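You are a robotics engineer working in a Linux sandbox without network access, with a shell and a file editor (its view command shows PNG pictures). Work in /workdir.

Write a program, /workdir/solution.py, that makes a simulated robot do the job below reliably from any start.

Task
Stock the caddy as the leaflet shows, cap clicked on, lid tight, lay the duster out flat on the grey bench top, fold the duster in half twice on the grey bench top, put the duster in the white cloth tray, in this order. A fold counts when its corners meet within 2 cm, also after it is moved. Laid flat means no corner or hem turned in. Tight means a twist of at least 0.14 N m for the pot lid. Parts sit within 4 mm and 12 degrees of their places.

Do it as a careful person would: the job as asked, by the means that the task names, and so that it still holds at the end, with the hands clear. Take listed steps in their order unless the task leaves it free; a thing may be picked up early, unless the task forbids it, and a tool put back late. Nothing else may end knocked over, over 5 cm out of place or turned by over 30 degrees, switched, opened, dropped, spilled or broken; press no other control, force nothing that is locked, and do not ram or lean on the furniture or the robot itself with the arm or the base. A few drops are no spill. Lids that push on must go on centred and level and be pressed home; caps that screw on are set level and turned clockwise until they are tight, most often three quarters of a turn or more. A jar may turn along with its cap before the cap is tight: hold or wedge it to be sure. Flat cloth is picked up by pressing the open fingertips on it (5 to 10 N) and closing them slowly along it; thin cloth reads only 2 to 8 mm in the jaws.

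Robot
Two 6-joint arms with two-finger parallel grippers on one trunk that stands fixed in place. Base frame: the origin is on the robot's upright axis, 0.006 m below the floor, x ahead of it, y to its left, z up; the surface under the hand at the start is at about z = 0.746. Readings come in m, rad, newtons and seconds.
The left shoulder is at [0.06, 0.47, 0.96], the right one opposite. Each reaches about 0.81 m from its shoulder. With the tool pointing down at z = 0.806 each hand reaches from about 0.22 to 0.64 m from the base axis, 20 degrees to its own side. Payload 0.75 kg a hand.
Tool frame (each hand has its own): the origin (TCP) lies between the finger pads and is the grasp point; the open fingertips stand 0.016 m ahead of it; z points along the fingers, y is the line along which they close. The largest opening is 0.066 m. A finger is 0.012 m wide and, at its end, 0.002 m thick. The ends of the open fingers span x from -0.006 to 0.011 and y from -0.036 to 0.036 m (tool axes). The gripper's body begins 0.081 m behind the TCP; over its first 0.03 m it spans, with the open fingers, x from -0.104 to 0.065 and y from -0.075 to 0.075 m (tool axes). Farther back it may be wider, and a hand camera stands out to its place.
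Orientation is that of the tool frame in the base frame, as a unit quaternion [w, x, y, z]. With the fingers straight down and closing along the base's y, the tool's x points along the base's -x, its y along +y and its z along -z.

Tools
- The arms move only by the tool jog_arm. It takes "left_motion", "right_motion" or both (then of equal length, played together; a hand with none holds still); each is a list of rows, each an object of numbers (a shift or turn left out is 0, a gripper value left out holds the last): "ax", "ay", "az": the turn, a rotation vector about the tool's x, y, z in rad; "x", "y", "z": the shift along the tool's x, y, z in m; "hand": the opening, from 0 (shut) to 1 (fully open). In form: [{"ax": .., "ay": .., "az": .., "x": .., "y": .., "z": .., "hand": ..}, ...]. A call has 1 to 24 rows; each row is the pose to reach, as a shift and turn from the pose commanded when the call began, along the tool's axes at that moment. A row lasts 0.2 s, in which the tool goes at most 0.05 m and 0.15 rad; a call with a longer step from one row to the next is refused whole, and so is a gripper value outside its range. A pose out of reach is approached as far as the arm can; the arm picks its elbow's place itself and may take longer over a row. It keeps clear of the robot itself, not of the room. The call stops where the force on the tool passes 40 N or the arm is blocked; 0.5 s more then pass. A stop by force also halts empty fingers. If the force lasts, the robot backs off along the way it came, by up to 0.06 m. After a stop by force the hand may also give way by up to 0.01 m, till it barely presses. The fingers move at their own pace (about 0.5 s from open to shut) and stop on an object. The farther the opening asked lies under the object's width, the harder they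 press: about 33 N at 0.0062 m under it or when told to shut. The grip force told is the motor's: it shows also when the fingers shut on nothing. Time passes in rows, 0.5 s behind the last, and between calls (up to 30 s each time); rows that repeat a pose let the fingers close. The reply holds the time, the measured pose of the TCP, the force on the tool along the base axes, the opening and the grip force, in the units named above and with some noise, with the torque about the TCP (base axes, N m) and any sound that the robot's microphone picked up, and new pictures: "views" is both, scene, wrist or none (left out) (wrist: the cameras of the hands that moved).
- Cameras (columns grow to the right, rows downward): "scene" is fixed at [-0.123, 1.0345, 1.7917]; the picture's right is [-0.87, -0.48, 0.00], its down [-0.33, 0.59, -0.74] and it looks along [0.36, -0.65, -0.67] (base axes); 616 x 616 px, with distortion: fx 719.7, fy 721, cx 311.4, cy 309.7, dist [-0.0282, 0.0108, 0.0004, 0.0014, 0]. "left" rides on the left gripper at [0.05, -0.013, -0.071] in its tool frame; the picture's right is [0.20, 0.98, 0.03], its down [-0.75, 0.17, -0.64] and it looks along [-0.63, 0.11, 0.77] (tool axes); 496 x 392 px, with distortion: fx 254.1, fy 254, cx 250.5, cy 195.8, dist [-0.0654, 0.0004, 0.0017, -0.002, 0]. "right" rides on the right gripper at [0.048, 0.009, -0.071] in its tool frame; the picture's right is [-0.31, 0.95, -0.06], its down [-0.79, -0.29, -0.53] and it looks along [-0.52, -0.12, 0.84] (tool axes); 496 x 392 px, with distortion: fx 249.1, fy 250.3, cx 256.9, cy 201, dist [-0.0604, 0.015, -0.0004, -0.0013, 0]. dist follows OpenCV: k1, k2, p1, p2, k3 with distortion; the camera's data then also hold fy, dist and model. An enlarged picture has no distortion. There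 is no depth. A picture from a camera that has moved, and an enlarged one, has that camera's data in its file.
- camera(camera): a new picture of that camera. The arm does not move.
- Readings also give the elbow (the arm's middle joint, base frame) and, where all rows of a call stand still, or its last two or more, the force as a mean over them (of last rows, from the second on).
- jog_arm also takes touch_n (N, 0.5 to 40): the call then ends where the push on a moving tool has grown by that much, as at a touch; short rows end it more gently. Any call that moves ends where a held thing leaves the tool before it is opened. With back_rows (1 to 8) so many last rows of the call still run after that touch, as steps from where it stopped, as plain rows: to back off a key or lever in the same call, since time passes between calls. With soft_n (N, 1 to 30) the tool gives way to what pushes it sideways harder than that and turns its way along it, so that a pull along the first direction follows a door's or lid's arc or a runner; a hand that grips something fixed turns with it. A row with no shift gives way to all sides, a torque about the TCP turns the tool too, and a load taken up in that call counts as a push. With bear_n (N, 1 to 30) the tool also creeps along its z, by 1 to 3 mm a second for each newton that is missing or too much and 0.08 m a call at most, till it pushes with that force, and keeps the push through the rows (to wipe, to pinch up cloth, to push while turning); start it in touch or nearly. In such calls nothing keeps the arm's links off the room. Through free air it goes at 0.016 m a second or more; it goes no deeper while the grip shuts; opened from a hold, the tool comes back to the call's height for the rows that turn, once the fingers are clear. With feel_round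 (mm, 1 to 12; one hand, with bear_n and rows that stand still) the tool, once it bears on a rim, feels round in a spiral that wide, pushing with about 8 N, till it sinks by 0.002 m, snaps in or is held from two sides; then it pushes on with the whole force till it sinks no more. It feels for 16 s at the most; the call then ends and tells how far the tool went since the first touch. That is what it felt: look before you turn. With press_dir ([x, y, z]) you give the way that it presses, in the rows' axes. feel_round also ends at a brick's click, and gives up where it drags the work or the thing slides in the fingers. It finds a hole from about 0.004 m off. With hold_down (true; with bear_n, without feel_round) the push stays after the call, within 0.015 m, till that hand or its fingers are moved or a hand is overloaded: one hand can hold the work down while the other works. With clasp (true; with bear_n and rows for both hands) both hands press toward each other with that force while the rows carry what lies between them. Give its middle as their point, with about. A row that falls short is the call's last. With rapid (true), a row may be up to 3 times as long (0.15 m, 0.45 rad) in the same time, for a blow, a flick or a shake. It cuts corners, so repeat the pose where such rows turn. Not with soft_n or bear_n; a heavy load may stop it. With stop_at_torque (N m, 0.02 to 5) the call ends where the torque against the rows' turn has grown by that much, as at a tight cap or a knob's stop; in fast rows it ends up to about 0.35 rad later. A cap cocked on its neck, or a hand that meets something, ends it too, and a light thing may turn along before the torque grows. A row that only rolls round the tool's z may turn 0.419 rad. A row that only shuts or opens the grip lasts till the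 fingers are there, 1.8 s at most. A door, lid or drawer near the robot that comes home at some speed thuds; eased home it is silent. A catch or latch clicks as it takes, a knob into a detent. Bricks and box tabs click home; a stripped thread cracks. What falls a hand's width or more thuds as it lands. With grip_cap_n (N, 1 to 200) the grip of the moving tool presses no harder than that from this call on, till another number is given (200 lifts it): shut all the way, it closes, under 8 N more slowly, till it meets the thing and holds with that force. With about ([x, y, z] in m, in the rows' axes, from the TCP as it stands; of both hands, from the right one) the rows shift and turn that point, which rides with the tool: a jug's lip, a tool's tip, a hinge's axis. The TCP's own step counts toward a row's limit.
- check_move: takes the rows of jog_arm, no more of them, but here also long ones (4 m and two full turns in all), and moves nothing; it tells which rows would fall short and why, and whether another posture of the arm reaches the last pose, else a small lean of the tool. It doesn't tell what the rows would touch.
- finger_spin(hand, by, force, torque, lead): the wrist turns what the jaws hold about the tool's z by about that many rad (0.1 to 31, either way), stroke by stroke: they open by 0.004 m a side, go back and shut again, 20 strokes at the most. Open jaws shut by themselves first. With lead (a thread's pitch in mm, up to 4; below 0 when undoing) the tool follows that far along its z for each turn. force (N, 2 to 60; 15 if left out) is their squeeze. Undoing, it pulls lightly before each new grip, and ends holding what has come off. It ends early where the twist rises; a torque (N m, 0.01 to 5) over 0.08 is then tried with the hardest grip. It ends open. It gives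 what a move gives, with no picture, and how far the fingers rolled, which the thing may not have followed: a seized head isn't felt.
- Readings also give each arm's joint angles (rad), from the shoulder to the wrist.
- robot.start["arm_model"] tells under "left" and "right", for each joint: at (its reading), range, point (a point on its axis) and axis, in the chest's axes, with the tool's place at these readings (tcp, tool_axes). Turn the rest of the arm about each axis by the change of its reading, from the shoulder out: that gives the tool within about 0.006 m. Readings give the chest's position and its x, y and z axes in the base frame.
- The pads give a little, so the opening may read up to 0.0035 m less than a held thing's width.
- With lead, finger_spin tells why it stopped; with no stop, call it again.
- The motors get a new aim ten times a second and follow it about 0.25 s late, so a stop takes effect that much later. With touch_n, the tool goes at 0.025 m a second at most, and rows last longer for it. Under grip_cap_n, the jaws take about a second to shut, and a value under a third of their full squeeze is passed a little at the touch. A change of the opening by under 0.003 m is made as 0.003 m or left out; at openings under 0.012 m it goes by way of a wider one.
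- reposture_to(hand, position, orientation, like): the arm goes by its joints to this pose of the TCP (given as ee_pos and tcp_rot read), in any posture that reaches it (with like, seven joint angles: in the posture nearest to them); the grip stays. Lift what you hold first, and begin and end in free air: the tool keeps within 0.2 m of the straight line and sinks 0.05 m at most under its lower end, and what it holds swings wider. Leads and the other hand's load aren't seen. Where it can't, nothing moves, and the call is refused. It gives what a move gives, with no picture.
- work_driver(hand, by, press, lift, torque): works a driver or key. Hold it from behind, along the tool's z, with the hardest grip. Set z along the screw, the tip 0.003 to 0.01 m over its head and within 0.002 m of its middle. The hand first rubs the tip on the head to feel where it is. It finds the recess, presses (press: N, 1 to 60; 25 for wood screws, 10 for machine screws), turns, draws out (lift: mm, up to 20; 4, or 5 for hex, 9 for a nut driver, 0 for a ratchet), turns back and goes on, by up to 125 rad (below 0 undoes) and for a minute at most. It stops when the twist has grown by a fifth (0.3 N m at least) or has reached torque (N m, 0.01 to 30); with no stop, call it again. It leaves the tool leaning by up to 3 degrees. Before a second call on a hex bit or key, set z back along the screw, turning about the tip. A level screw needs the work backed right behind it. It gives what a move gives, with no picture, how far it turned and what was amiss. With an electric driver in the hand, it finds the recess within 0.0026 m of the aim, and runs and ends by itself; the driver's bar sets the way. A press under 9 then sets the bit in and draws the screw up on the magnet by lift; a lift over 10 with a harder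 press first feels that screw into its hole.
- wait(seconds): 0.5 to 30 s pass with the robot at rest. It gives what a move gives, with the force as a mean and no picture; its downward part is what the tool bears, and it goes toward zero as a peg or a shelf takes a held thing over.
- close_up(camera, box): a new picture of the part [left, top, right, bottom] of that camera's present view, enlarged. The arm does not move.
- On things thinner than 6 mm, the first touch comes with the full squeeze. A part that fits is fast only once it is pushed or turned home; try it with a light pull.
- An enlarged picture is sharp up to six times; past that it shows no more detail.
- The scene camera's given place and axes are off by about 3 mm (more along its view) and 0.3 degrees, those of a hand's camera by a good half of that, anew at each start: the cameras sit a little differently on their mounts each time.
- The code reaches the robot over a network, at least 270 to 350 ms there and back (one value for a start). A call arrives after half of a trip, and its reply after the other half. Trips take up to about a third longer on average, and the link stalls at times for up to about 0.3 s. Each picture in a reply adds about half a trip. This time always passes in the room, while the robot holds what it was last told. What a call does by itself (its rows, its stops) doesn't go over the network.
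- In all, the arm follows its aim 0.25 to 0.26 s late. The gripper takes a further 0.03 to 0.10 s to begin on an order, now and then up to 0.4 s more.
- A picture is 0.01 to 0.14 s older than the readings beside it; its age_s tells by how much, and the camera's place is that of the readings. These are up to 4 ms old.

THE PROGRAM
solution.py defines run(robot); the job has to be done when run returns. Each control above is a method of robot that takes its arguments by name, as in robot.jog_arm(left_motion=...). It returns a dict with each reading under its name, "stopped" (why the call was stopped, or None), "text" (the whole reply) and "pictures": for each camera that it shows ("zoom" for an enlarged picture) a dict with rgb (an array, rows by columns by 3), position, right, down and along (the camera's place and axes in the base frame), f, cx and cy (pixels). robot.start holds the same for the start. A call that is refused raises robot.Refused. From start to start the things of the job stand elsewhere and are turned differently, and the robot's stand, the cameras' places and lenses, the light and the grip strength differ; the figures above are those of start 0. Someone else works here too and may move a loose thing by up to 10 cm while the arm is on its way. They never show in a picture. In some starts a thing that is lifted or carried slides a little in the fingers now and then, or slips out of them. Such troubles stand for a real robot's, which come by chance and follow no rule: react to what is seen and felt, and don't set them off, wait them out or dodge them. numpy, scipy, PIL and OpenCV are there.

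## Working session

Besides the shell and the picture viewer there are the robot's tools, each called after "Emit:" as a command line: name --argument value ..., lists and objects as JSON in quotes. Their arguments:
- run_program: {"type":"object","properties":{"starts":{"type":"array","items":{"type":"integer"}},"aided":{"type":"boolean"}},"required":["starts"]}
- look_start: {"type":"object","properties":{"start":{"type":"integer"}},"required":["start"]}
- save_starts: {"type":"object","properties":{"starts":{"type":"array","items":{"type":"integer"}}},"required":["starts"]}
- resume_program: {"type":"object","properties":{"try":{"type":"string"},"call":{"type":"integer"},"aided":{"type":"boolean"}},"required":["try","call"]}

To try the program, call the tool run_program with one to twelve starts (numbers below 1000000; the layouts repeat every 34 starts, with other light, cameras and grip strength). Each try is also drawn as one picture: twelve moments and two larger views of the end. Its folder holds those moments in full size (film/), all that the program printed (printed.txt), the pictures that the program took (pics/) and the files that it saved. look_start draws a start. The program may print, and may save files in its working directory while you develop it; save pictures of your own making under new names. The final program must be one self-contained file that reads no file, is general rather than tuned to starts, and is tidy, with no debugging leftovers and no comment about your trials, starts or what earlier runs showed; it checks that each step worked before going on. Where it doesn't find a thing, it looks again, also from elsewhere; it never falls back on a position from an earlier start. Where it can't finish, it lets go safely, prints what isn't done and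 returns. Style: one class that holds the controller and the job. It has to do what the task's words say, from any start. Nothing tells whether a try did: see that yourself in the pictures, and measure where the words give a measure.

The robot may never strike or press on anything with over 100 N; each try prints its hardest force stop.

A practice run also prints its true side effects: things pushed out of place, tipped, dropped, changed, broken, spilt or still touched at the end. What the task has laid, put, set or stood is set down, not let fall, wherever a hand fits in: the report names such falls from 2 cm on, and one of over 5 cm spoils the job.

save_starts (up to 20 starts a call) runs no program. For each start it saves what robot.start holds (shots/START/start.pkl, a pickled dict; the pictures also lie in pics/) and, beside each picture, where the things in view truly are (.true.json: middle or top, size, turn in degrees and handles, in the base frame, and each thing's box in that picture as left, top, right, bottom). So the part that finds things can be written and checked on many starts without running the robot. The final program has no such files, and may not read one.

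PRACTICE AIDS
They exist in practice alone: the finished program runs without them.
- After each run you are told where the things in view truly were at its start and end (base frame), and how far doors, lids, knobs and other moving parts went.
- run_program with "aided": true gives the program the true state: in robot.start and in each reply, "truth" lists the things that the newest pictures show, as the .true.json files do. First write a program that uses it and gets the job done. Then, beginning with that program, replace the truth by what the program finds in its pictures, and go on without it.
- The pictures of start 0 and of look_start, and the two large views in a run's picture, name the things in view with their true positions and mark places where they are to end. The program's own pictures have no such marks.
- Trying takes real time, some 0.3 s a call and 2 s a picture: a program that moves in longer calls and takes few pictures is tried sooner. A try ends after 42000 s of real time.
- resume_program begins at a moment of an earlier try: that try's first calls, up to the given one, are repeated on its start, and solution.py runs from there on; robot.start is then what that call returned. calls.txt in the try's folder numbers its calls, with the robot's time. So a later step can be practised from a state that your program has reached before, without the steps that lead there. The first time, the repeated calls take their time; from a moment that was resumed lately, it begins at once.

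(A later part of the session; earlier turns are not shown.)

```bash
cd /workdir && python dev/show.py rim_of rim_corners rim_box ring_depth bench_margin hidden resting_posture arm_spine outlook hover pointing_down; grep -h 'cloth area\| site' runs/085_start4/notes.txt | cut -c1-170 | head -7; python -c "
import json
for s in (22,4,1): print(json.load(open(f'runs/085_start{s}/pics/000_scene.json'))['position'])"
```

```text
def rim_of(share, grid):
    """The rim of the largest patch in a map of a level grid, if it is large enough for the duster."""
    mask = (cv2.GaussianBlur(share, (0, 0), 1) > 0.5).astype(np.uint8)
    mask = cv2.morphologyEx(cv2.morphologyEx(mask, cv2.MORPH_CLOSE, np.ones((5, 5))), cv2.MORPH_OPEN, np.ones((3, 3)))
    contour = max(cv2.findContours(mask, cv2.RETR_EXTERNAL, cv2.CHAIN_APPROX_NONE)[0], key=cv2.contourArea, default=None)
    if contour is None or cv2.contourArea(contour) < 3000:
        return None
    return even_ring(ndimage.gaussian_filter1d(grid[contour[:, 0, 1], contour[:, 0, 0]], 1, axis=0, mode="wrap"))
def rim_corners(rim):
    """The corners of a cloth's rim: tip, the ways of the rim before and after it, how square it is."""
    def spot(offset):
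        return np.roll(rim, -offset, 0)

    def opening(before, after):
        return np.arctan2(np.cross(after, before)[:, 2], (after * before).sum(1)) % (2 * np.pi)

    sharp = opening(spot(-9) - rim, spot(9) - rim) + opening(spot(-20) - rim, spot(20) - rim)
    before, after = unit(spot(-32) - spot(-4)), unit(spot(32) - spot(4))
    crooked = np.max([length(np.cross(spot(way * offset) - spot(way * 4), side))
                      for way, side in ((-1, before), (1, after)) for offset in range(0, 32, 4)], 0)
    square = np.exp(-((opening(before, after) - np.pi / 2) / 0.35) ** 2 - (crooked / 0.007) ** 2)
    tips = np.flatnonzero((sharp == ndimage.minimum_filter1d(sharp, 25, mode="wrap")) & (sharp < 5.2))
    return [(rim[i], before[i], after[i], square[i]) for i in tips]
def rim_box(rim):
    """The four-sided figure whose sides run along most of a rim, anticlockwise, a long side first."""
    box = np.c_[cv2.boxPoints(cv2.minAreaRect(rim[:, :2].astype(np.float32))), np.full(4, rim[0, 2])]
    box = box[::1 if ring_area(box) > 0 else -1]
    nearest = segment_gap(rim[:, None], box, np.roll(box, -1, 0)).argmin(1)
    lines = []
    for side in range(4):
        points = np.vstack([rim[nearest == side], box[side], box[(side + 1) % 4]])
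        dx, dy, x, y = cv2.fitLine(1000 * points[:, :2].astype(np.float32), cv2.DIST_HUBER, 0, 0.01, 0.001).ravel()
        lines.append([dy, -dx, (dx * y - dy * x) / 1000])
    meets = np.cross(np.roll(lines, 1, 0), lines)
    box[:, :2] = meets[:, :2] / meets[:, 2:]
    return np.roll(box, int(length(box[1] - box[0]) < length(box[2] - box[1])), 0)
def ring_depth(ring, points):
    """How far points lie inside a closed line."""
    return np.array([cv2.pointPolygonTest(ring[:, :2].astype(np.float32), point[:2].tolist(), True) for point in points])
    def bench_margin(self, spots):
        """How far places lie inside the bench's edges."""
        x, y, _ = np.moveaxis(carry(inverse(self.bench), spots), -1, 0)
        return np.minimum(-outside_box(x, y, BENCH_SIZE) - 0.01, spots[..., 0] - PLATFORM_EDGE - 0.04)
    def hidden(self, hand, q, points):
        """The share of some points that an arm would hide from the scene camera."""
        spine = self.arm_spine(hand, q)
        gaps = segment_gap(spine[:, None, :3], self.scene_frame[:3, 3], np.asarray(points)[None])
        return (gaps < spine[:, 3:]).any(0).mean()
    def resting_posture(self, hand, points=None, away_from=None):
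        """A raised posture near the present one that hides little and leaves room for the other arm."""
        options = []
        for inward, reach in itertools.product(np.arange(-1.75, 0.6, 0.25), (0.22, 0.34, 0.46)):
            way = SENSE[hand] * inward
            q = backward(hand, pose(pointing_down(way), SHOULDER[hand] + reach * heading(way) + 0.11 * UP))
            cost = 0.02 * np.abs(q - self.q[hand])[:3].sum()
            if points is not None:
                cost += self.hidden(hand, q, points)
            if away_from is not None:
                spine = self.arm_spine(hand, q)
                cost += 20 * max(0.0, 0.2 - (length(spine[:, None, :3] - away_from).min(1) - spine[:, 3]).min())
            options.append((cost, q))
        return min(options, key=lambda option: option[0])[1]
    def arm_spine(self, hand, q):
        """Points along an arm, with the radius that it has there."""
        elbow, tool = arm_frames(hand, q + self.zero[hand])
        wrist, body = carry(tool, [[0, 0, -HAND_LENGTH], [-0.02, 0, -0.1]])
        links = [(SHOULDER[hand] - 0.12 * UP, elbow, 0.06), (elbow, wrist, 0.055), (wrist, body, 0.09),
                 (body, tool[:3, 3], 0.045)]
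        return np.vstack([np.c_[np.linspace(a, b, 7), np.full(7, radius)] for a, b, radius in links])
    def outlook(self, hand, target, distance, yaw=0.0):
        """A posture from which a hand's camera sees a place as nearly from above as the arm allows, or None."""
        way = bearing(target - SHOULDER[hand])
        for lean in np.arange(0, 1.3, 0.1):
            q = self.posture(hand, self.viewing_pose(hand, target, pointing_down(way + yaw, lean, way),
                                                     distance * (1 + 0.4 * lean)))
            if joint_room(q) > 0.05 and self.clearance(hand, q) > 0.03:
                return q
        return None
    def hover(self, hand, target, distance, yaw=0.0):
        q = self.outlook(hand, target, distance, yaw)
        if q is not None:
            self.travel(hand, q, OPENING)
        return q is not None
def pointing_down(yaw, lean=0.0, toward=None):
    """A tool orientation: the camera faces along yaw, the fingers lean toward a bearing."""
    side = np.cross(heading(yaw if toward is None else toward), UP)
    return turn(lean * side) @ about_z(yaw) @ np.diag([-1.0, 1.0, -1.0])
[386 706.2] site -1.2538 [ 0.01  0.08 -0.  ] [0.42 0.02 0.73] 0.0
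[402 728.8] MARK site real 824 cpu 45
[405 736.1] cloth area 0.349 sides [195. 154. 215. 199.] dent 39 | (0.36, 52) [[403, 17, 1], [422, -86, 16], [601, 7, 1], [516, 121, 1]] ('GAP', [153, 202, 105, 142, 198,
[416 764.2] cloth area 0.522 sides [272. 242. 214. 243.] dent 22 | (0.54, 46) [[334, 178, 1], [369, -36, 10], [601, 8, 1], [521, 171, 1]] ('GAP', [187, 236, 217, 181, 316
[425 782.8] cloth area 0.694 sides [248. 253. 264. 278.] dent 13 | (0.7, 37) [[305, 106, 1], [312, -121, 1], [553, -30, 1], [515, 177, 1]] 
[447 827.8] cloth area 0.84 sides [310. 271. 293. 274.] dent 13 | (0.84, 16) [[326, 171, 1], [312, -107, 1], [575, -65, 1], [591, 159, 1]] 
[472 880.0] cloth area 0.956 sides [354. 264. 346. 277.] dent 34 | (0.95, 21) [[284, 168, 1], [333, -137, 1], [538, -167, 1], [551, 170, 1]] 
[-0.315, 1.4332, 1.8487]
[0.1605, 0.8625, 1.6268]
[-0.064, 0.7599, 2.0551]
```

```bash
cd /workdir && ls runs/085_start4/state_47* runs/085_start3/state_51* && cat > tmp/x6.py <<'E'
STATE='/workdir/runs/085_start4/state_472_seen.pkl'
def experiment(j):
    rim=j.see_duster();box=rim_box(rim);gaps=length(box[:,None]-rim);i=gaps.min(1).argmax();c=box[i];m=rim[gaps[i].argmin()];n=unit(c-m);d=length(c-m)
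    j.note(box,c,m,n,d,j.bench)
    e=j.bench[:3,1]*-np.sign(j.bench[0,1]);edge=j.bench[:3,3]+e*BENCH_SIZE[1]/2
    spot=m-(d+.022)*n
    f=pose(about_z(bearing(n)),spot);g=spot+((edge-spot)@e-.012)*e+.07*np.cross(UP,e)*np.sign(np.cross(n,e)[2]);g=pose(about_z(bearing(e)),g)
    h='right';st={h:j.stance(h,spot,np.cross(UP,n),[g@inverse(f)])[1]}
    j.take_aim(st,rim);j.touch_down(st,.035)
    def go(a,b): j.press([{h:between(a,b,p)@inverse(f)@st[h]} for p in np.r_[0,0,j.eased(length((a-b)[:3,3])/.01)]],.035,3.)
    go(f,g);j.snap('out',g[:3,3],(.15,.15,.05));j.peek(h)
    a=g
    for far in (.02,.035,.05,.09):
        b=shifted(g,-far*e);go(a,b);a=b;j.peek(h)
    j.sweep([j.raised({h:j.tips(h)},.07)],touching=False)
    j.see_duster()
E
python build.py tmp/x6.py
```

```text
runs/085_start3/state_515_seen.pkl
runs/085_start4/state_472_seen.pkl
```

Emit:
resume_program --try "085_start4" --call 472 --aided true

```text
start 4: the program ran to its end; ended at 913 s after 22 calls; force stops 0; side effects: none; picture: runs/086_start4/film.png
truly, at the start (base frame, m): care caddy middle [0.42, 0.346, 0.75], turned -98.0 degrees; spray can middle [0.458, 0.158, 0.786], turned 100.0 degrees; grease pot middle [0.426, 0.496, 0.761], turned -93.0 degrees; oil bottle middle [0.536, 0.153, 0.785], turned 35.0 degrees; wire brush middle [0.4, -0.329, 0.748], turned -107.0 degrees; brass rod middle [0.36, -0.314, 0.751], turned -141.0 degrees; polishing stone middle [0.315, -0.296, 0.747], turned -141.0 degrees; can cap middle [0.326, 0.132, 0.748], turned 38.0 degrees; pot lid middle [0.397, 0.11, 0.741], turned 143.0 degrees; duster middle [0.501, -0.015, 0.751], its own corners [[0.401, 0.016, 0.736], [0.42, -0.087, 0.751], [0.599, 0.005, 0.736], [0.515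, 0.12, 0.736]], 36% lying open; grey bench top top [0.583, -0.006, 0.735], turned -87.0 degrees; white cloth tray top [0.61, -0.355, 0.739], turned -97.0 degrees; tool rest middle [0.352, -0.37, 0.741], turned -141.0 degrees
truly, at the end (base frame, m): care caddy middle [0.433, 0.408, 0.75], turned -95.0 degrees; spray can middle [0.455, 0.471, 0.793], turned 127.0 degrees; grease pot middle [0.446, 0.347, 0.768], turned 72.0 degrees; oil bottle middle [0.452, 0.412, 0.792], turned 121.0 degrees; wire brush middle [0.407, 0.475, 0.798], turned 85.0 degrees; brass rod middle [0.402, 0.414, 0.797], turned 14.0 degrees; polishing stone middle [0.395, 0.353, 0.792], turned 84.0 degrees; can cap middle [0.455, 0.471, 0.836], turned 67.0 degrees; pot lid middle [0.446, 0.347, 0.792], turned -126.0 degrees; duster middle [0.38, 0.015, 0.739], its own corners [[0.307, 0.217, 0.736], [0.237, -0.052, 0.736], [0.416, -0.202, 0.736], [0.553, 0.114, 0.736]], 82% lying open; grey bench top top [0.583, -0.006, 0.735], turned -87.0 degrees; white cloth tray top [0.61, -0.355, 0.739], turned -97.0 degrees; tool rest middle [0.352, -0.37, 0.741], turned -141.0 degrees; cloth tray middle [0.61, -0.355, 0.747], turned -97.0 degrees
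```

```bash
cd /workdir; tmp/g.sh 086
```

```text
[475 882.4] cloth area 0.957 sides [355. 264. 346. 277.] dent 33 | (0.95, 21) [[284, 168, 1], [333, -137, 1], [538, -167, 1], [551, 170, 1]] 
[475 882.4] [[ 0.28  0.17  0.73]
 [ 0.29 -0.18  0.73]
 [ 0.55 -0.17  0.73]
 [ 0.56  0.18  0.73]] [ 0.29 -0.18  0.73] [ 0.31 -0.16  0.73] [-0.66 -0.75  0.  ] 0.0335 [[ 0.05  1.    0.    0.57]
 [-1.    0.05  0.    0.  ]
 [ 0.    0.    1.    0.73]
 [ 0.    0.    0.    1.  ]]
[481 894.5]    SNAP out [[310, 221, 1], [236, -61, -4], [413, -203, 1], [553, 114, 1]] [0.0659, 0.0347] [311, 2]
[482 894.5]    SNAP right [[310, 221, 1], [236, -61, -4], [413, -203, 1], [553, 114, 1]] 0.0347 760 [3.  2.4 6.7]
[484 897.6]    SNAP right [[310, 222, 1], [236, -58, -4], [412, -202, 1], [553, 114, 1]] 0.0347 755 [-4.1 -4.7 10.3]
[486 900.0]    SNAP right [[310, 222, 1], [236, -52, -13], [412, -202, 1], [553, 114, 1]] 0.0347 757 [-5.5 -3.4 10. ]
[488 902.5]    SNAP right [[310, 222, 1], [236, -50, -29], [414, -202, 1], [553, 114, 1]] 0.0347 759 [-4.4 -3.5  8.5]
[490 905.5]    SNAP right [[308, 218, 1], [243, -48, 1], [418, -201, 1], [554, 115, 1]] 0.0347 762 [-4.9 -4.5 10.3]
[494 911.5] cloth area 0.821 sides [298. 226. 372. 284.] dent 21 | (0.82, 28) [[308, 217, 1], [239, -52, 1], [419, -201, 1], [554, 115, 1]] 
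```

View /workdir/tmp/o.png

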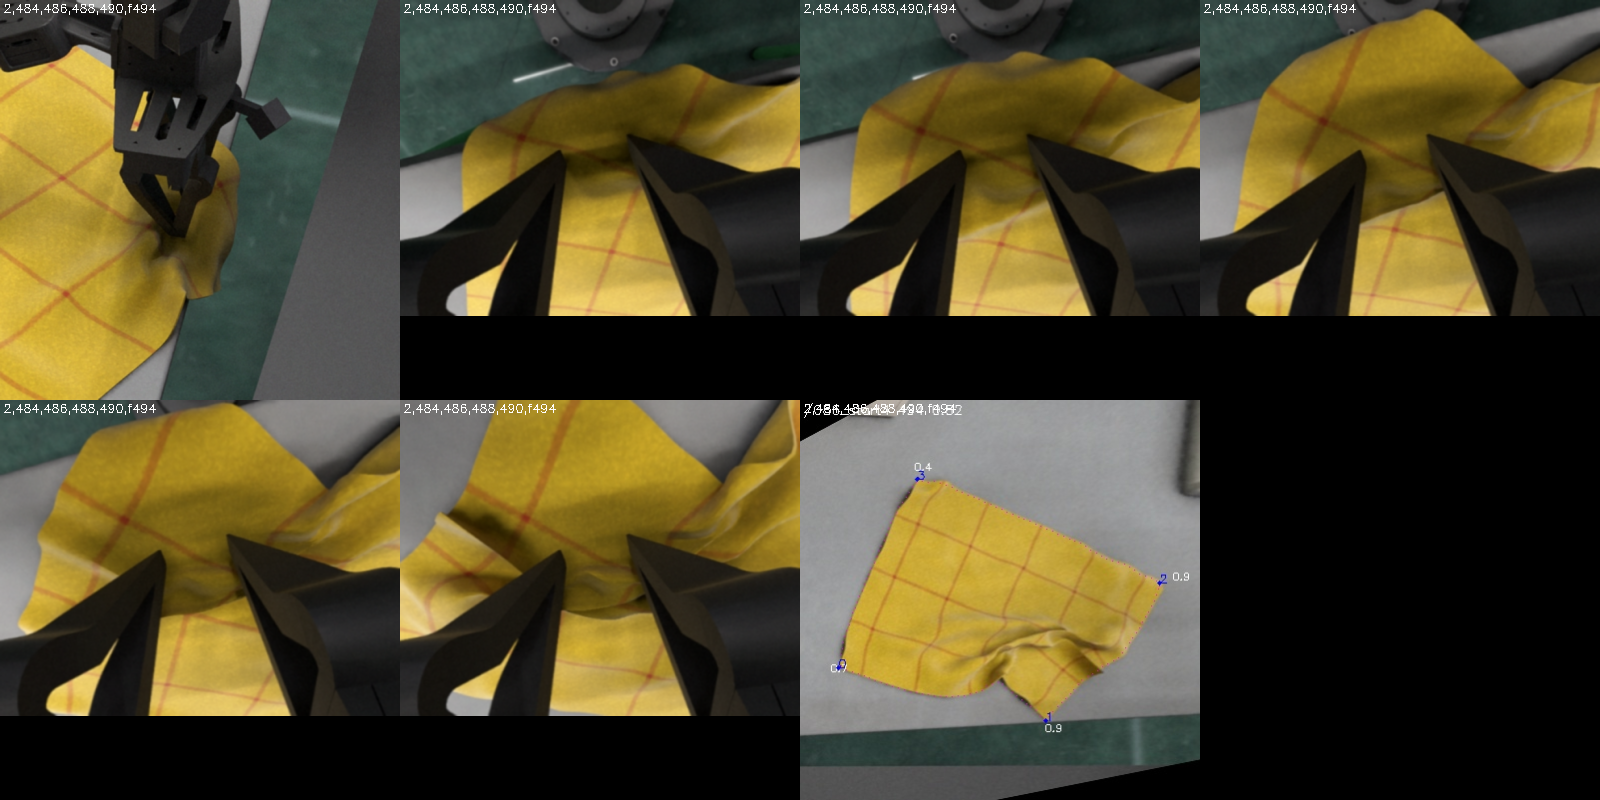

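```bash
cd /workdir && for s in 7 3 23 11 27; do echo == $s; grep -v 'MARK\|>>\|less hanging\| aim \|pinch\| hem \|^ \|^T' runs/085_start$s/notes.txt | grep -A${A:-14} -m1 -B1 'cloth track' | sed 's/  */ /g' | cut -c1-200 | head -n $([ $s = 7 ] && echo 4 || echo 15); done; python tmp/show.py 4 450 085_start7:536,f538,540,f546 085_start3:f745 085_start23:f501,f550 085_start27:f524
```

```text
== 7
[536 969.1] SNAP hanging [[474, 70, 296], [515, -225, 281], [529, -259, 56], [483, 86, 50]] [0.0026, 0.0026] [295, 294]
[539 977.1] cloth track [0.43] [ 2.78 13.42 -6.22] [[536, 75, 89], [575, -216, 74], [453, -266, 1], [354, 68, 1]]
[541 982.9] SNAP down [[396, 62, 3], [445, -252, 1], [482, -265, 1], [375, 68, 1]] [0.0026, 0.0026] [4, 3]
[546 992.9] cloth area 0.483 sides [355. 137. 359. 126.] dent 11 | (0.49, 16) [[373, 87, 2], [419, -264, 1], [480, -259, 1], [362, 73, 1]] ('GAP', [17, 61, 354, 352, 362, 341])
== 3
[734 1448.1] SNAP hanging [[467, 132, 276], [457, -168, 290], [461, -204, 60], [482, 141, 48]] [0.0022, 0.0024] [297, 298]
[737 1456.4] cloth track [0.54] [-3.37 -2.02 -9.82] [[532, 129, 66], [521, -164, 83], [359, -206, 11], [358, 147, 3]]
[739 1462.2] SNAP down [[390, 122, 2], [375, -188, 6], [353, -209, 7], [368, 145, 3]] [0.0024, 0.0024] [10, 6]
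[745 1476.2] cloth area 0.471 sides [354. 138. 355. 120.] dent 6 | (0.49, 22) [[351, 146, 3], [349, -205, 11], [344, -206, 6], [350, 150, 1]] ('GAP', [4, 7, 351, 356, 352, 355])
[745 1476.2] Traceback (most recent call last):
KeyError: 'bad fold'

== 23
[490 963.7] SNAP hanging [[466, 134, 282], [502, -156, 282], [508, -184, 55], [481, 164, 57]] [0.002, 0.0026] [297, 296]
[493 971.9] cloth track [0.41] [ 5.5 12.55 2.44] [[528, 138, 72], [563, -148, 74], [413, -203, 1], [371, 150, 3]]
[495 977.6] SNAP down [[395, 139, 3], [429, -179, 4], [413, -202, 1], [369, 150, 4]] [0.002, 0.0026] [3, 3]
[501 990.9] cloth area 0.512 sides [361. 138. 362. 137.] dent 7 | (0.52, 13) [[356, 151, 4], [402, -201, 8], [398, -206, 1], [349, 147, 3]] ('GAP', [8, 9, 355, 356, 359, 352])
[501 990.9] folding place 0.0443 [0.45 0. ] 0.0
[513 1022.3] cloth area 0.506 sides [358. 133. 358. 143.] dent 5 | (0.51, 12) [[629, 70, 3], [277, 59, 8], [272, 63, 1], [626, 77, 3]] ('GAP', [7, 9, 352, 354, 357, 349])
[513 1022.3] folding place 0.0443 [0.45 0. ] 0.0
[525 1051.2] SNAP left [[615, 73, 4], [281, 55, 7], [281, 63, 1], [611, 79, 3]] 0.0266 2 [-4.1 12.3 10.3] 0.0038
[527 1056.0] RESYNC right [ 2.96 3.5 7.55 34.83 6.6 -33.59]
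[530 1060.0] SNAP left [[614, 73, 4], [264, 48, 25], [262, 58, 9], [611, 80, 3]] 0.0031 128 [-0.3 -1.6 4.3]
[535 1074.0] SNAP right [[614, 74, 4], [265, 48, 25], [262, 58, 8], [611, 80, 3]] 0.0022 84 [ 0.1 -0.7 4.7] 0.0
[537 1079.2] cloth track [0.78] [ 21.34 -14.24 -0.15] [[613, 74, 4], [459, 62, 193], [421, 58, 182], [610, 80, 3]]
[539 1084.2] SNAP right [[613, 74, 4], [605, 69, 42], [613, 53, 53], [610, 80, 3]] 0.0022 78 [-4. -0.9 2.3]
[543 1090.8] SNAP left [[613, 74, 4], [607, 71, 42], [616, 58, 49], [610, 80, 3]] 0.0026 161 [-2.8 2.1 2.7]
[550 1105.8] cloth area 0.275 sides [182. 153. 179. 143.] dent 7 | (0.26, 20) [[611, 79, 4], [614, 82, 4], [624, 72, 16], [608, 84, 3]] ('GAP', [5, 18, 4, 23, 19, 6])
== 11
[720 1436.6] SNAP hanging [[480, 174, 295], [436, -134, 292], [446, -149, 58], [487, 198, 59]] [0.0022, 0.0019] [296, 302]
[723 1444.8] cloth track [0.46] [25.05 6.92 7.79] [[547, 164, 87], [506, -135, 81], [348, -140, 1], [384, 213, 7]]
[725 1450.4] SNAP down [[399, 191, 2], [373, -125, 15], [359, -141, 1], [383, 212, 6]] [0.0022, 0.0019] [4, 8]
[731 1464.5] cloth area 0.487 sides [357. 137. 361. 128.] dent 5 | (0.48, 15) [[372, 212, 6], [336, -138, 9], [344, -142, 1], [370, 213, 3]] ('GAP', [3, 12, 351, 355, 355, 352])
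[731 1464.5] folding place 0.0271 [0.42 0. ] 0.0
[742 1492.1] cloth area 0.491 sides [352. 139. 360. 128.] dent 7 | (0.49, 15) [[595, 72, 6], [246, 63, 9], [243, 55, 1], [596, 73, 3]] ('GAP', [3, 11, 349, 353, 352, 350])
[742 1492.1] folding place 0.0271 [0.42 0. ] 0.0
[748 1509.8] RESYNC right [ -3.06 3.9 10.22 -30.32 -1.56 17.66]
[752 1518.6] FAILED fold_duster () stopped in row 7 (left hand): the force on the tool passed its limit at 41 N (the readings are from after the stop); the commanded pose is now the measured one
[760 1534.6] cloth area 0.48 sides [348. 137. 359. 129.] dent 9 | (0.49, 16) [[582, 76, 6], [235, 60, 6], [233, 58, 1], [582, 77, 3]] ('GAP', [3, 5, 347, 349, 349, 347])
[760 1534.6] folding place 0.0271 [0.42 0. ] 0.0
[771 1562.1] SNAP left [[570, 79, 6], [239, 56, 5], [249, 57, 1], [570, 80, 3]] 0.0267 1 [-4.3 15.6 14.2] 0.0055
[776 1571.0] SNAP left [[574, 80, 6], [223, 44, 20], [224, 44, 1], [574, 81, 3]] 0.0024 127 [ 0.6 -1.5 7.1]
[781 1585.0] SNAP right [[573, 78, 6], [224, 45, 20], [224, 45, 1], [573, 79, 3]] 0.0032 80 [0.9 2.1 4.1] 0.0
[783 1590.3] cloth track [0.68] [ 23.59 -7.37 -11.33] [[573, 78, 6], [409, 59, 198], [387, 44, 185], [573, 79, 3]]
== 27
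[513 1000.9] SNAP hanging [[484, 160, 275], [491, -138, 286], [490, -159, 47], [501, 188, 54]] [0.0023, 0.0028] [294, 293]
[516 1009.2] cloth track [0.69] [-25.48 0.08 4.02] [[545, 161, 68], [551, -134, 79], [373, -161, 1], [381, 193, 2]]
[518 1014.9] SNAP down [[404, 179, 1], [395, -141, 2], [375, -162, 1], [374, 192, 2]] [0.0023, 0.0028] [2, 3]
[524 1028.1] cloth area 0.5 sides [362. 136. 359. 133.] dent 8 | (0.52, 18) [[371, 200, 6], [366, -153, 3], [357, -163, 1], [357, 191, 2]] ('GAP', [17, 13, 353, 354, 363, 344])
[524 1028.1] folding place 0.03 [0.45 0.03] 0.0
[536 1060.1] cloth area 0.505 sides [361. 137. 358. 137.] dent 10 | (0.51, 17) [[632, 93, 6], [282, 78, 3], [271, 83, 1], [622, 105, 2]] ('GAP', [16, 12, 350, 351, 361, 341])
[536 1060.1] folding place 0.03 [0.45 0.03] 0.0
[548 1089.8] SNAP left [[620, 96, 6], [284, 78, 15], [291, 76, 1], [611, 108, 2]] 0.0269 2 [-3. 2.9 2.4] 0.0054
[553 1098.8] SNAP left [[622, 97, 6], [291, 76, 27], [277, 57, 3], [613, 109, 2]] 0.0039 129 [ 0.1 -1. 5.4]
[558 1112.9] SNAP right [[622, 97, 6], [290, 76, 27], [277, 57, 3], [613, 109, 2]] 0.0023 86 [1.7 3.7 1.1] 0.0
[560 1118.1] cloth track [0.76] [35.62 -7.6 -4.14] [[622, 96, 6], [450, 95, 167], [447, 63, 184], [612, 108, 2]]
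[562 1123.1] SNAP right [[621, 96, 5], [583, 95, 46], [610, 70, 35], [612, 107, 2]] 0.0023 80 [-3.7 -1.4 2.9]
[566 1129.8] SNAP left [[622, 96, 6], [585, 97, 46], [612, 73, 34], [612, 108, 2]] 0.0032 164 [-2.3 2.1 2.9]
[573 1146.2] cloth area 0.253 sides [174. 141. 180. 140.] dent 9 | (0.26, 24) [[621, 97, 2], [595, 109, 10], [611, 86, 24], [612, 107, 2]] ('GAP', [13, 31, 29, 30, 26, 18])
[576 1151.1] tray 1.0472 ('vs truth', [-4.2, -1.5, 0.5], -83.0, 0) 96.5951
```

View /workdir/tmp/o.png

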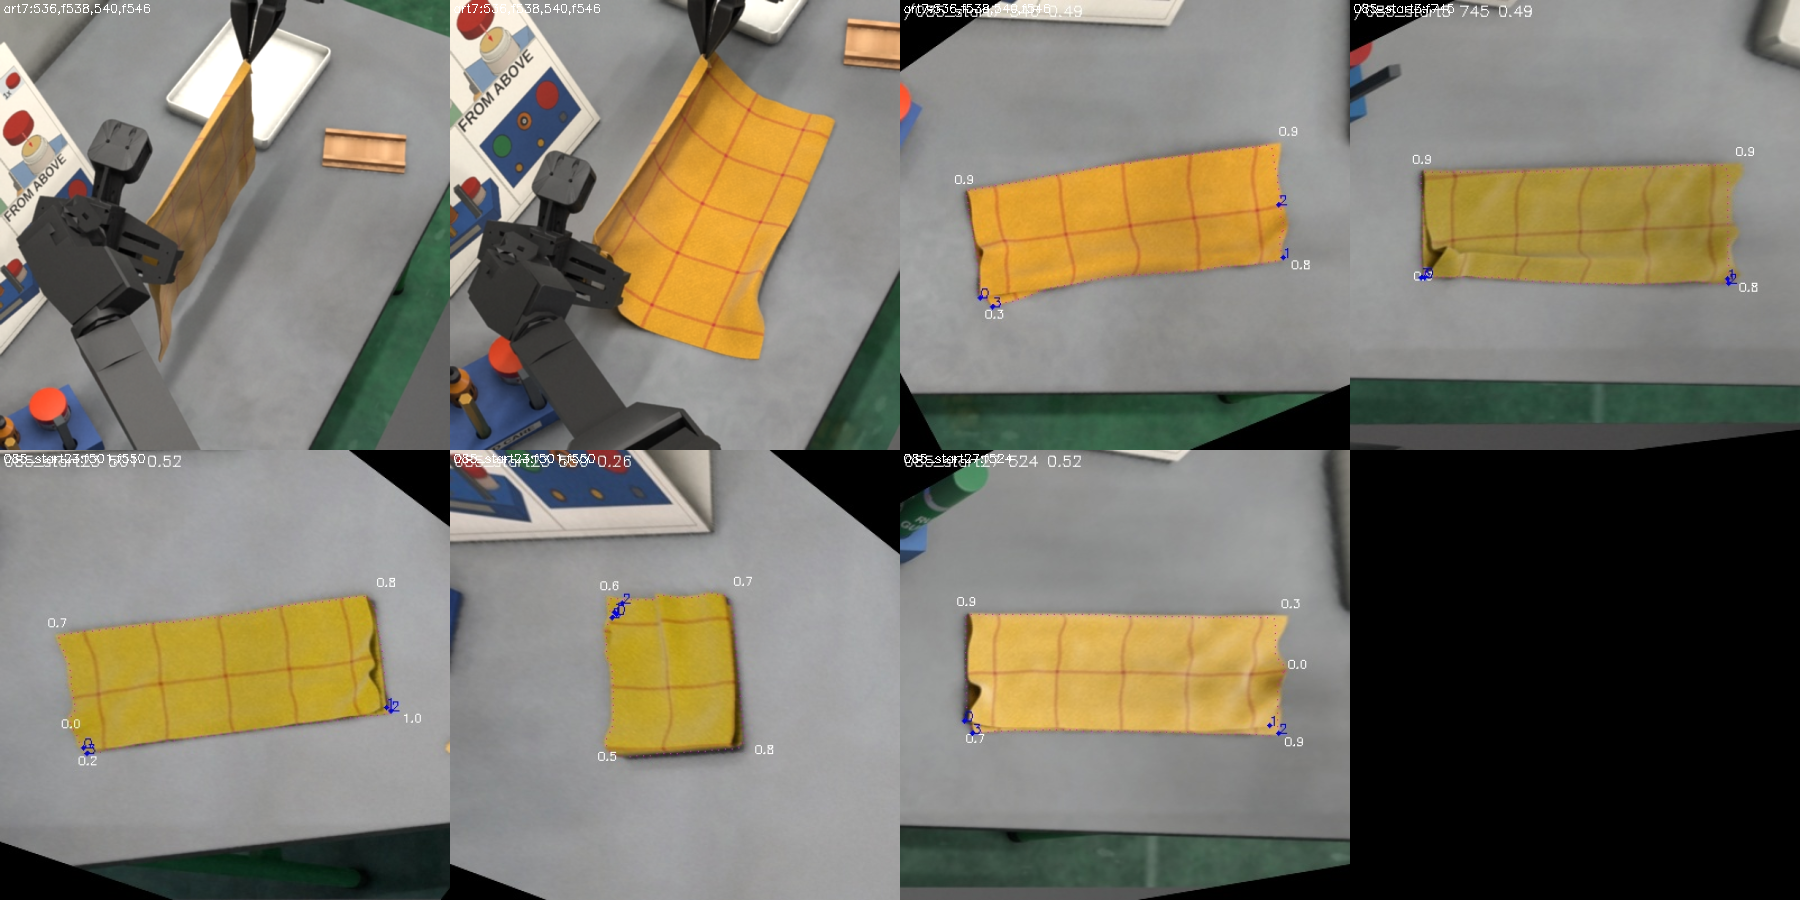

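```bash
cd /workdir && python dev/show.py hand_points joint_room find_bench; cat tmp/lay.py tmp/c.py; sed -n 81,100p src/10_head.py
```

```text
def hand_points(width):
    """Points on the hand's surface, in tool axes, at this opening."""
    sections = np.array([(-0.06, -0.026, 0.027, 0.007, 0.028), (-0.04, -0.026, 0.027, 0.007, 0.026),
                         (-0.02, -0.017, 0.016, 0.004, 0.019), (-0.003, -0.009, 0.012, 0.0, 0.01),
                         (0.007, -0.005, 0.01, 0.0, 0.005), (TIP, 0.0, 0.007, 0.0, 0.002)])
    half = []
    for z in np.arange(TIP, -0.06, -0.0065):
        back, front, inner, outer = (np.interp(z, sections[:, 0], column) for column in sections.T[1:])
        half += [(x, width / 2 + outer, z) for x in np.linspace(back, front, int((front - back) / 0.008) + 2)]
        half += [(x, width / 2 + y, z) for x in (back, front) for y in (inner, (inner + outer) / 2)]
    half += itertools.product((-0.022, 0.0, 0.022), (0.0, 0.025, 0.05, 0.076), (-0.073, -0.098))
    half += itertools.product((0.045, 0.064), (0.0, 0.027), (-0.072, -0.09))
    half += [(x, y, z) for y in (0.0, 0.025) for x, z in
             [(-0.04, -0.086), (-0.07, -0.112), (-0.09, -0.103), (-0.106, -0.096), (-0.116, -0.118),
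              (-0.075, -0.137), (-0.035, -0.17), (0.03, -0.17)]]
    return np.vstack([half, np.array(half) * [1, -1, 1]])
def joint_room(q):
    """How far a posture stays inside the range that the arm works well in."""
    return min((q - JOINT_LOW).min(), (JOINT_HIGH - q).min())
    def find_bench(self):
        view = self.look("scene")
        grid = level_grid(np.array([0.55, 0.0, self.level]), 1.1, 0.01)
        pixels = project(view, grid)
        pale = np.maximum(tint(view, "grey"), ramp(view["hsv"][..., 2], 0.7, 0.9)).astype(np.float32)
        chart = (sample(pale, pixels) - 0.5) * in_picture(view, pixels, 6)
        allowed = (np.abs(grid[..., 0] - 0.55) < 0.25) & (np.abs(grid[..., 1]) < 0.6)
        self.bench = match_pattern(chart, grid, bench_pattern, 0.75, np.arange(-2.5, -0.6, 0.025), allowed)[0][1]
from dev.util import *
def layout(s):
    D={}
    for g in glob.glob(f'/workdir/shots/{s}/pics/*.true.json'):
        U=json.load(open(g));U=U if isinstance(U,list) else U.get('things');D.update({t['name']:t for t in U})
    class R: start=pickle.load(open(f'/workdir/shots/{s}/start.pkl','rb'))
    j=Dev(R);j.note=lambda *a:0;j.D=D;j.level=D['care caddy']['centre'][2]-.015 if 'care caddy' in D else .74
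    for n,t in (('caddy','care caddy'),('tray','cloth tray'),('tray','white cloth tray'),('rest','tool rest'),('leaflet','leaflet'),('duster','duster'),('bench','grey bench top')):
        if t in D and n not in j.place:
            p=np.array(D[t]['centre'] if 'centre' in D[t] else D[t]['top'],float);p[2]=j.level;Q=about_z(np.radians(D[t].get('yaw',0)))
            if n=='leaflet':p=p-Q@[0,.085,0]
            j.place[n]=pose(Q,p)
    if 'rest' not in j.place: j.place['rest']=pose(np.eye(3),flat(D['brass rod']['centre'])+j.level*UP)
    j.bench=j.place.pop('bench',None);j.seated=list(SEATS)
    if 'caddy' in j.place: j.move_caddy(j.place['caddy'])
    return j
def plot(j,extra=(),S=300):
    im=np.full((int(.85*S),int(1.3*S),3),60,np.uint8);P=lambda p:np.round(np.c_[(.65-p[:,1])*S,(.9-p[:,0])*S]).astype(np.int32)
    if j.bench is not None: cv2.fillPoly(im,[P(carry(j.bench,box_corners((*BENCH_SIZE,0)))[:4])],(150,150,150))
    for n,c in (('caddy',(200,80,0)),('tray',(255,255,255)),('rest',(80,130,190)),('leaflet',(200,220,220))):
        if n in j.place: cv2.fillPoly(im,[P(j.extent(n)[:4])],c)
    if 'duster' in j.place: cv2.circle(im,tuple(P(j.place['duster'][None,:3,3])[0].tolist()),int(.1*S),(0,200,230),1)
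    for h in HANDS: cv2.circle(im,tuple(P(SHOULDER[h][None])[0].tolist()),int(.7*S),(0,0,0),1)
    for e in extra: cv2.polylines(im,[P(np.array(e))],True,(0,0,255),1)
    return im
if __name__=='__main__':
    ims=[]
    for s in range(34):
        j=layout(s)
        if s==0:print(list(j.D),j.D.get('grey bench top'))
        im=plot(j,S=230);cv2.putText(im,str(s),(3,14),0,.5,(0,255,255));ims.append(im)
    mont(ims,'tmp/o.png',6)
from lay import *
import time
for s in range(34):
    j=layout(s)
    if 'caddy' in j.place and j.bench is not None:
        T=[];j.tow_caddy=lambda nm,sh,*a:(T.append(sh[:2].round(2)),j.move_caddy(shifted(j.place["caddy"],sh)));j.clear_site()
        j.note=lambda *a:print(s,T,j.site[:2,3],*[np.round(x,3) if not isinstance(x,str) else x for x in a],round(time.time()-t,1));t=time.time()
        try:j.folding_place()
        except RuntimeError as e:print(s,e)
        "orange": (28, 19, 0.38), "yellow": (42, 21, 0.3), "wood": (34, 24, 0.2), "brass": (42, 21, 0.56),
        "cloth": (38, 30, 0.3)}
LOOK_ALIKES = (("can", "cap"), ("oil", "pot", "rest", "rod"), ("pot", "duster"), ("lid", "brush"))


# ---------------------------------------------------------------- geometry

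def unit(v):
    v = np.asarray(v, float)
    return v / (np.linalg.norm(v, axis=-1, keepdims=True) + 1e-12)


def length(v):
    return np.linalg.norm(v, axis=-1)


def flat(v):
    return np.asarray(v) * [1.0, 1.0, 0.0]
```

```bash
cd /workdir && python build.py - && cat > tmp/f.py <<'E'
from lay import *
import time
def holds(hand,corner,half,slant,tilt,angle,out=0.,height=0.):
    inward,upward=SENSE[hand]*EY,SENSE[hand]*UP;s,c=np.sin(angle),np.cos(angle)
    psi=slant*c*c-.15*s*s;along=np.cos(psi)*inward-np.sin(psi)*EX
    R=about_y(min(angle,.9*np.pi))@turn(tilt*c*np.cross(UP,inward))@np.column_stack([np.cross(upward,along),upward,along])
    return corner@pose(R,(half-(half-.016)*c)*EX+(.02+.01*s-out)*inward+(height+.005*angle+(half-.016)*(.8*s+.2*s**4))*UP)
def clear(j,h,tips,w,edge):
    q=j.posture(h,tips@pose(np.eye(3),-TIPS));p=carry(inverse(edge)@j.tool(h,q),hand_points(w))
    return joint_room(q),j.clearance(h,q,w,('duster','bench')),np.maximum(p[:,2],-p[:,0]).min()
if __name__=='__main__':
  for s in range(34):
    j=layout(s)
    if 'caddy' not in j.place or j.bench is None: continue
    T=[];j.tow_caddy=lambda nm,sh,*a:(T.append(sh[:2].round(2)),j.move_caddy(shifted(j.place["caddy"],sh)));j.clear_site()
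    e=j.bench[:3,1]*np.sign(j.bench[0,1]);edge=pose(about_z(bearing(e)),j.bench[:3,3]-e*BENCH_SIZE[1]/2);edge=edge@pose(np.eye(3),-edge[1,3]*EY)
    line=f'{s:2d} edge {edge[0,3]:.3f} tow {T and T[0]} site {j.site[1,3]:.2f}'
    for half,wide in ((.136,.354),(.177,.136)):
        best=[]
        for y in np.arange(-.2,.16,.02):
            res=[]
            for h in HANDS:
                corner=edge@pose(np.eye(3),[-.038,y-SENSE[h]*wide/2,0]);o=[]
                for slant,tilt in itertools.product((0,.2,.4,.6),(.77,1.)):
                    r=np.array([clear(j,h,holds(h,corner,half,slant,tilt,a,*k),w,edge) for a,w,k in [(0,.04,(.008,0)),*[(a,0.,()) for a in np.linspace(0,np.pi,7)[1:]],(np.pi,.02,(.03,.025))]]).min(0)
                    o.append((min(r[0]*.2+.015,r[1],r[2]+.01,.02)-.003*slant-.01*(tilt-.77),slant,tilt,*r))
                res.append(max(o))
            best.append((min(r[0] for r in res),y,res))
        b=max(best);line+=f' | {b[0]*1e3:3.0f} y {b[1]:5.2f} '+' '.join(f'({r[1]:.1f} {r[2]:.1f} {r[3]:.2f} {r[4]*1e3:.0f} {r[5]*1e3:.0f})' for r in b[2])
    print(line,flush=True)
E
cd tmp && time python f.py
```

```text
 0 edge 0.237 tow [0.01 0.04] site -0.02 |   4 y -0.16 (0.4 1.0 -0.03 17 -2) (0.2 1.0 0.16 10 2) |  -1 y -0.12 (0.2 0.8 -0.03 -0 -5) (0.2 1.0 0.09 12 2)
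 2 edge 0.218 tow [0.16 0.18] site 0.01 |  -3 y  0.14 (0.4 1.0 0.20 8 -2) (0.4 1.0 -0.00 0 -2) |  -1 y  0.02 (0.4 0.8 0.09 4 -10) (0.4 0.8 -0.07 -0 -10)
 4 edge 0.242 tow [0.01 0.08] site 0.01 |   4 y -0.16 (0.4 1.0 -0.02 22 -2) (0.2 1.0 0.18 19 2) |   4 y -0.12 (0.2 0.8 -0.03 5 -5) (0.2 1.0 0.09 15 2)
 5 edge 0.246 tow [0.01 0.04] site -0.01 |   4 y  0.10 (0.0 1.0 0.15 22 7) (0.4 1.0 -0.03 15 -2) |   4 y  0.10 (0.4 1.0 0.06 8 -2) (0.2 0.8 -0.05 5 -5)
 6 edge 0.263 tow [] site -0.05 |   9 y  0.02 (0.2 1.0 0.11 22 2) (0.0 0.8 0.28 11 1) |   8 y  0.04 (0.2 1.0 -0.02 13 2) (0.0 0.8 0.02 9 1)
 7 edge 0.270 tow [0.12 0.16] site -0.07 |  13 y  0.04 (0.0 1.0 0.20 15 7) (0.0 1.0 0.13 15 7) |  11 y -0.00 (0.0 0.8 0.11 15 1) (0.0 0.8 0.11 15 1)
 8 edge 0.221 tow [-0.04  0.11] site -0.01 |  -3 y -0.20 (0.4 0.8 -0.08 -1 -10) (0.0 1.0 0.07 14 7) |  -1 y -0.18 (0.4 0.8 -0.05 9 -10) (0.2 1.0 0.20 17 2)
 9 edge 0.273 tow [-0.11  0.04] site -0.04 |  11 y -0.18 (0.0 0.8 0.17 16 1) (0.0 1.0 0.07 24 7) |  11 y  0.02 (0.0 0.8 0.18 15 1) (0.0 0.8 0.05 19 1)
10 edge 0.220 tow [0.01 0.12] site -0.01 | -10 y -0.12 (0.4 1.0 -0.08 -6 -2) (0.2 1.0 0.18 12 2) |   1 y -0.14 (0.4 1.0 -0.05 5 -2) (0.4 1.0 0.19 5 -2)
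11 edge 0.217 tow [-0.03  0.12] site 0.04 | -14 y  0.06 (0.2 1.0 0.19 7 2) (0.6 1.0 -0.05 -2 -20) |  -4 y  0.12 (0.4 1.0 0.14 23 -2) (0.4 1.0 -0.06 -1 -2)
12 edge 0.243 tow [0.07 0.1 ] site 0.01 |   4 y  0.10 (0.4 1.0 0.06 21 -2) (0.2 0.8 0.23 8 -5) |   4 y -0.12 (0.2 0.8 0.01 6 -5) (0.2 1.0 0.08 10 2)
13 edge 0.222 tow [0.02 0.12] site 0.08 |  -1 y  0.14 (0.4 1.0 0.25 18 -2) (0.4 1.0 -0.01 3 -2) |   1 y  0.10 (0.4 1.0 0.03 13 -2) (0.4 1.0 -0.05 5 -2)
14 edge 0.258 tow [0.02 0.08] site -0.01 |   9 y -0.00 (0.2 1.0 0.07 18 2) (0.2 1.0 0.07 25 2) |   4 y  0.02 (0.2 1.0 -0.03 19 2) (0.0 0.8 0.12 4 1)
15 edge 0.284 tow [0.06 0.1 ] site -0.01 |  14 y -0.00 (0.0 1.0 0.20 32 7) (0.0 1.0 0.18 24 7) |  11 y  0.02 (0.0 0.8 0.12 31 1) (0.0 0.8 0.04 26 1)
16 edge 0.267 tow [-0.01  0.12] site 0.02 |   9 y  0.02 (0.0 1.0 0.22 23 7) (0.2 1.0 0.04 19 2) |   7 y  0.06 (0.0 0.8 0.16 20 1) (0.0 0.8 -0.02 7 1)
17 edge 0.216 tow [] site -0.02 |  -9 y -0.16 (0.4 1.0 -0.10 -5 -2) (0.4 1.0 0.24 8 -2) |  -2 y -0.16 (0.4 1.0 -0.04 1 -2) (0.4 1.0 0.22 13 -2)
18 edge 0.289 tow [0.04 0.11] site 0.02 |  12 y  0.08 (0.0 1.0 0.34 68 7) (0.0 1.0 0.04 15 7) |  10 y  0.06 (0.0 0.8 -0.01 54 1) (0.0 0.8 -0.02 24 1)
19 edge 0.254 tow [-0.04  0.11] site -0.01 |   5 y -0.06 (0.2 1.0 -0.03 8 2) (0.0 1.0 0.17 12 7) |   4 y  0.08 (0.2 0.8 0.28 6 -5) (0.2 0.8 0.05 19 -5)
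20 edge 0.256 tow [0.16 0.18] site 0.04 |   5 y  0.06 (0.0 1.0 0.20 19 7) (0.2 1.0 -0.03 8 2) |   4 y -0.00 (0.0 0.8 0.11 8 1) (0.2 0.8 0.14 7 -5)
21 edge 0.229 tow [] site 0.02 |  -1 y -0.12 (0.4 1.0 -0.05 2 -2) (0.2 1.0 0.20 7 2) |   4 y -0.08 (0.4 1.0 -0.03 8 -2) (0.2 1.0 0.06 7 2)
22 edge 0.231 tow [-0.04  0.11] site 0.04 |   4 y -0.14 (0.4 1.0 0.01 12 -2) (0.2 0.8 0.14 5 -5) |  -1 y  0.04 (0.4 0.8 0.08 9 -10) (0.4 0.8 0.09 18 -10)
23 edge 0.253 tow [0.04 0.15] site -0.02 |   4 y -0.20 (0.2 0.8 0.00 12 -5) (0.0 1.0 0.16 39 7) |   4 y -0.08 (0.2 0.8 -0.01 10 -5) (0.0 0.8 0.15 17 1)
24 edge 0.263 tow [-0.01  0.12] site -0.02 |   6 y  0.04 (0.2 1.0 0.15 12 2) (0.2 1.0 0.03 9 2) |   4 y -0.00 (0.0 0.8 0.04 17 1) (0.2 0.8 0.15 14 -5)
25 edge 0.245 tow [-0.03  0.12] site -0.04 |   4 y -0.10 (0.4 1.0 -0.04 14 -2) (0.0 1.0 0.16 18 7) |   4 y -0.08 (0.4 1.0 -0.03 24 -2) (0.0 0.8 0.17 10 1)
27 edge 0.251 tow [0.   0.04] site 0.04 |   6 y  0.06 (0.2 1.0 0.18 24 2) (0.2 1.0 -0.01 9 2) |   4 y  0.10 (0.2 1.0 0.06 22 2) (0.2 0.8 0.01 14 -5)
28 edge 0.242 tow [0.03 0.12] site -0.02 |   4 y -0.20 (0.2 0.8 0.02 6 -5) (0.4 1.0 0.22 11 -2) |   4 y  0.08 (0.2 1.0 0.02 9 2) (0.2 0.8 0.03 5 -5)
29 edge 0.226 tow [] site 0.08 |  -0 y  0.12 (0.4 1.0 0.24 10 -2) (0.4 1.0 -0.00 3 -2) |   3 y  0.10 (0.4 1.0 0.10 20 -2) (0.4 1.0 -0.04 8 -2)
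30 edge 0.279 tow [0.07 0.1 ] site -0.04 |   9 y -0.06 (0.0 1.0 0.06 23 7) (0.2 1.0 0.16 22 2) |  11 y -0.02 (0.0 0.8 -0.01 28 1) (0.0 0.8 0.18 15 1)
31 edge 0.289 tow [-0.07  0.23] site 0.04 |  13 y  0.04 (0.0 1.0 0.28 16 7) (0.0 1.0 0.09 16 7) |  11 y  0.02 (0.0 0.8 -0.01 44 1) (0.0 0.8 0.12 19 1)
32 edge 0.256 tow [0.05 0.15] site -0.05 |   9 y  0.04 (0.2 1.0 0.14 20 2) (0.2 1.0 0.00 20 2) |   4 y  0.08 (0.2 1.0 0.02 20 2) (0.2 0.8 0.06 20 -5)
33 edge 0.219 tow [0.   0.12] site -0.11 | -14 y -0.00 (0.2 1.0 0.12 -7 2) (0.6 1.0 -0.10 3 -20) |  -5 y  0.08 (0.2 0.8 0.28 -4 -5) (0.4 1.0 0.00 -2 -2)
real	2m17.142s
user	2m29.058s
sys	0m6.864s
```

```bash
cd /workdir && python - <<'E'
from dev.ed import *
sub('src/70_cloth.py','''        self.sweep([opened("left", 0.03, ahead), opened("left", 0.004, ahead)], 0.006)''','''        self.sweep([opened("left", 0.03, ahead), opened("left", 0.012, ahead)], 0.006)''')
sub('src/70_cloth.py','''        self.sweep([opened("left", 0.0, 0.0)], 0.006)
''','''        self.peek('left')  #D
        self.sweep([opened("left", 0.006, 0.035), opened("left", 0.0, 0.0)], 0.007)
        self.peek('left')  #D
''')
E
cat > tmp/x5.py <<'E'
STATE='/workdir/runs/076_start17/state_500_turned.pkl'
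def experiment(j):
    j.folds=1
    j.fold_across(j.see_duster());j.see_duster()
E
python build.py tmp/x5.py
```

```text
(no output)
```

Emit:
resume_program --try "076_start17" --call 500 --aided true

```text
start 17: the program ran to its end; ended at 1070 s after 43 calls; force stops 0; side effects: none; picture: runs/087_start17/film.png
truly, at the start (base frame, m): care caddy middle [0.447, 0.421, 0.752], turned -176.0 degrees; spray can middle [0.344, 0.3, 0.787], turned -62.0 degrees; grease pot middle [0.417, 0.064, 0.763], turned -90.0 degrees; oil bottle middle [0.582, 0.212, 0.787], turned -16.0 degrees; wire brush middle [0.379, -0.407, 0.75], turned -100.0 degrees; brass rod middle [0.337, -0.397, 0.753], turned -137.0 degrees; polishing stone middle [0.29, -0.384, 0.749], turned -136.0 degrees; can cap middle [0.518, 0.177, 0.75], turned -3.0 degrees; pot lid middle [0.34, -0.014, 0.743], turned 128.0 degrees; duster middle [0.508, -0.099, 0.755], its own corners [[0.42, -0.053, 0.737], [0.438, -0.172, 0.737], [0.585, -0.078, 0.737], [0.544, 0.025, 0.737]], 28% lying open; grey bench top top [0.559, -0.054, 0.737], turned -87.0 degrees; white cloth tray top [0.609, -0.384, 0.741], turned -95.0 degrees; cloth tray middle [0.609, -0.384, 0.749], turned -95.0 degrees; tool rest middle [0.337, -0.456, 0.743], turned -137.0 degrees
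truly, at the end (base frame, m): care caddy middle [0.447, 0.422, 0.752], turned -177.0 degrees; spray can middle [0.511, 0.407, 0.794], turned -41.0 degrees; grease pot middle [0.389, 0.399, 0.77], turned 146.0 degrees; oil bottle middle [0.453, 0.404, 0.794], turned 2.0 degrees; wire brush middle [0.509, 0.456, 0.799], turned -177.0 degrees; brass rod middle [0.45, 0.453, 0.799], turned 21.0 degrees; polishing stone middle [0.386, 0.45, 0.794], turned 93.0 degrees; can cap middle [0.511, 0.407, 0.838], turned 19.0 degrees; pot lid middle [0.389, 0.399, 0.793], turned -70.0 degrees; duster middle [0.511, 0.004, 0.742], its own corners [[0.589, 0.067, 0.739], [0.591, 0.068, 0.74], [0.597, 0.067, 0.744], [0.592, 0.073, 0.738]], 26% lying open; grey bench top top [0.559, -0.054, 0.737], turned -87.0 degrees; white cloth tray top [0.609, -0.384, 0.741], turned -95.0 degrees; cloth tray middle [0.609, -0.384, 0.749], turned -95.0 degrees; tool rest middle [0.337, -0.456, 0.743], turned -137.0 degrees
```

```bash
cd /workdir; C=5 W=380 tmp/g.sh 087
```

```text
[504 980.8] cloth area 0.497 sides [358. 135. 355. 137.] dent 4 | (0.51, 17) [[599, 63, 5], [248, 69, 6], [246, 78, 0], [601, 71, 1]] ('GAP', [9, 11, 351, 355, 353, 353])
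[504 980.8] folding place 0.0411 [0.43 0.  ] 0.0
[516 1010.9]    SNAP left [[584, 68, 5], [250, 66, 4], [258, 76, 0], [586, 76, 1]] 0.0267 6 [-2.8  6.3  6.1] 0.0039
[519 1015.6]    SNAP left [[589, 69, 5], [248, 64, 4], [245, 71, 1], [591, 77, 1]] 0.0267 126 [-1.6  4.4  4.6]
[521 1019.1]    SNAP left [[589, 68, 5], [243, 58, 7], [239, 66, 6], [591, 77, 1]] 0.0267 113 [ 3.2 -2.2 -3.2]
[523 1021.8]    SNAP left [[589, 68, 5], [242, 55, 19], [237, 62, 14], [591, 77, 1]] 0.0029 128 [ 0.1 -2.   3.3]
[528 1035.8]    SNAP right [[589, 65, 5], [242, 55, 19], [237, 63, 14], [590, 73, 1]] 0.0036 86 [0.9 2.  4.9] 0.0
[530 1040.9] cloth track [0.5] [26.13 -9.58 -2.61] [[587, 65, 5], [429, 60, 186], [420, 60, 194], [589, 73, 1]]
[532 1045.9]    SNAP right [[587, 65, 5], [577, 61, 34], [586, 58, 38], [589, 73, 1]] 0.0027 81 [-2.9 -1.3  1.9]
[536 1052.2]    SNAP left [[586, 66, 5], [578, 63, 34], [588, 60, 38], [589, 73, 1]] 0.0027 163 [-3.2  2.4  2. ]
[543 1068.5] cloth area 0.249 sides [174. 140. 175. 139.] dent 9 | (0.26, 21) [[586, 67, 2], [588, 68, 3], [594, 67, 7], [589, 73, 1]] ('GAP', [6, 7, 2, 9, 9, 5])
```

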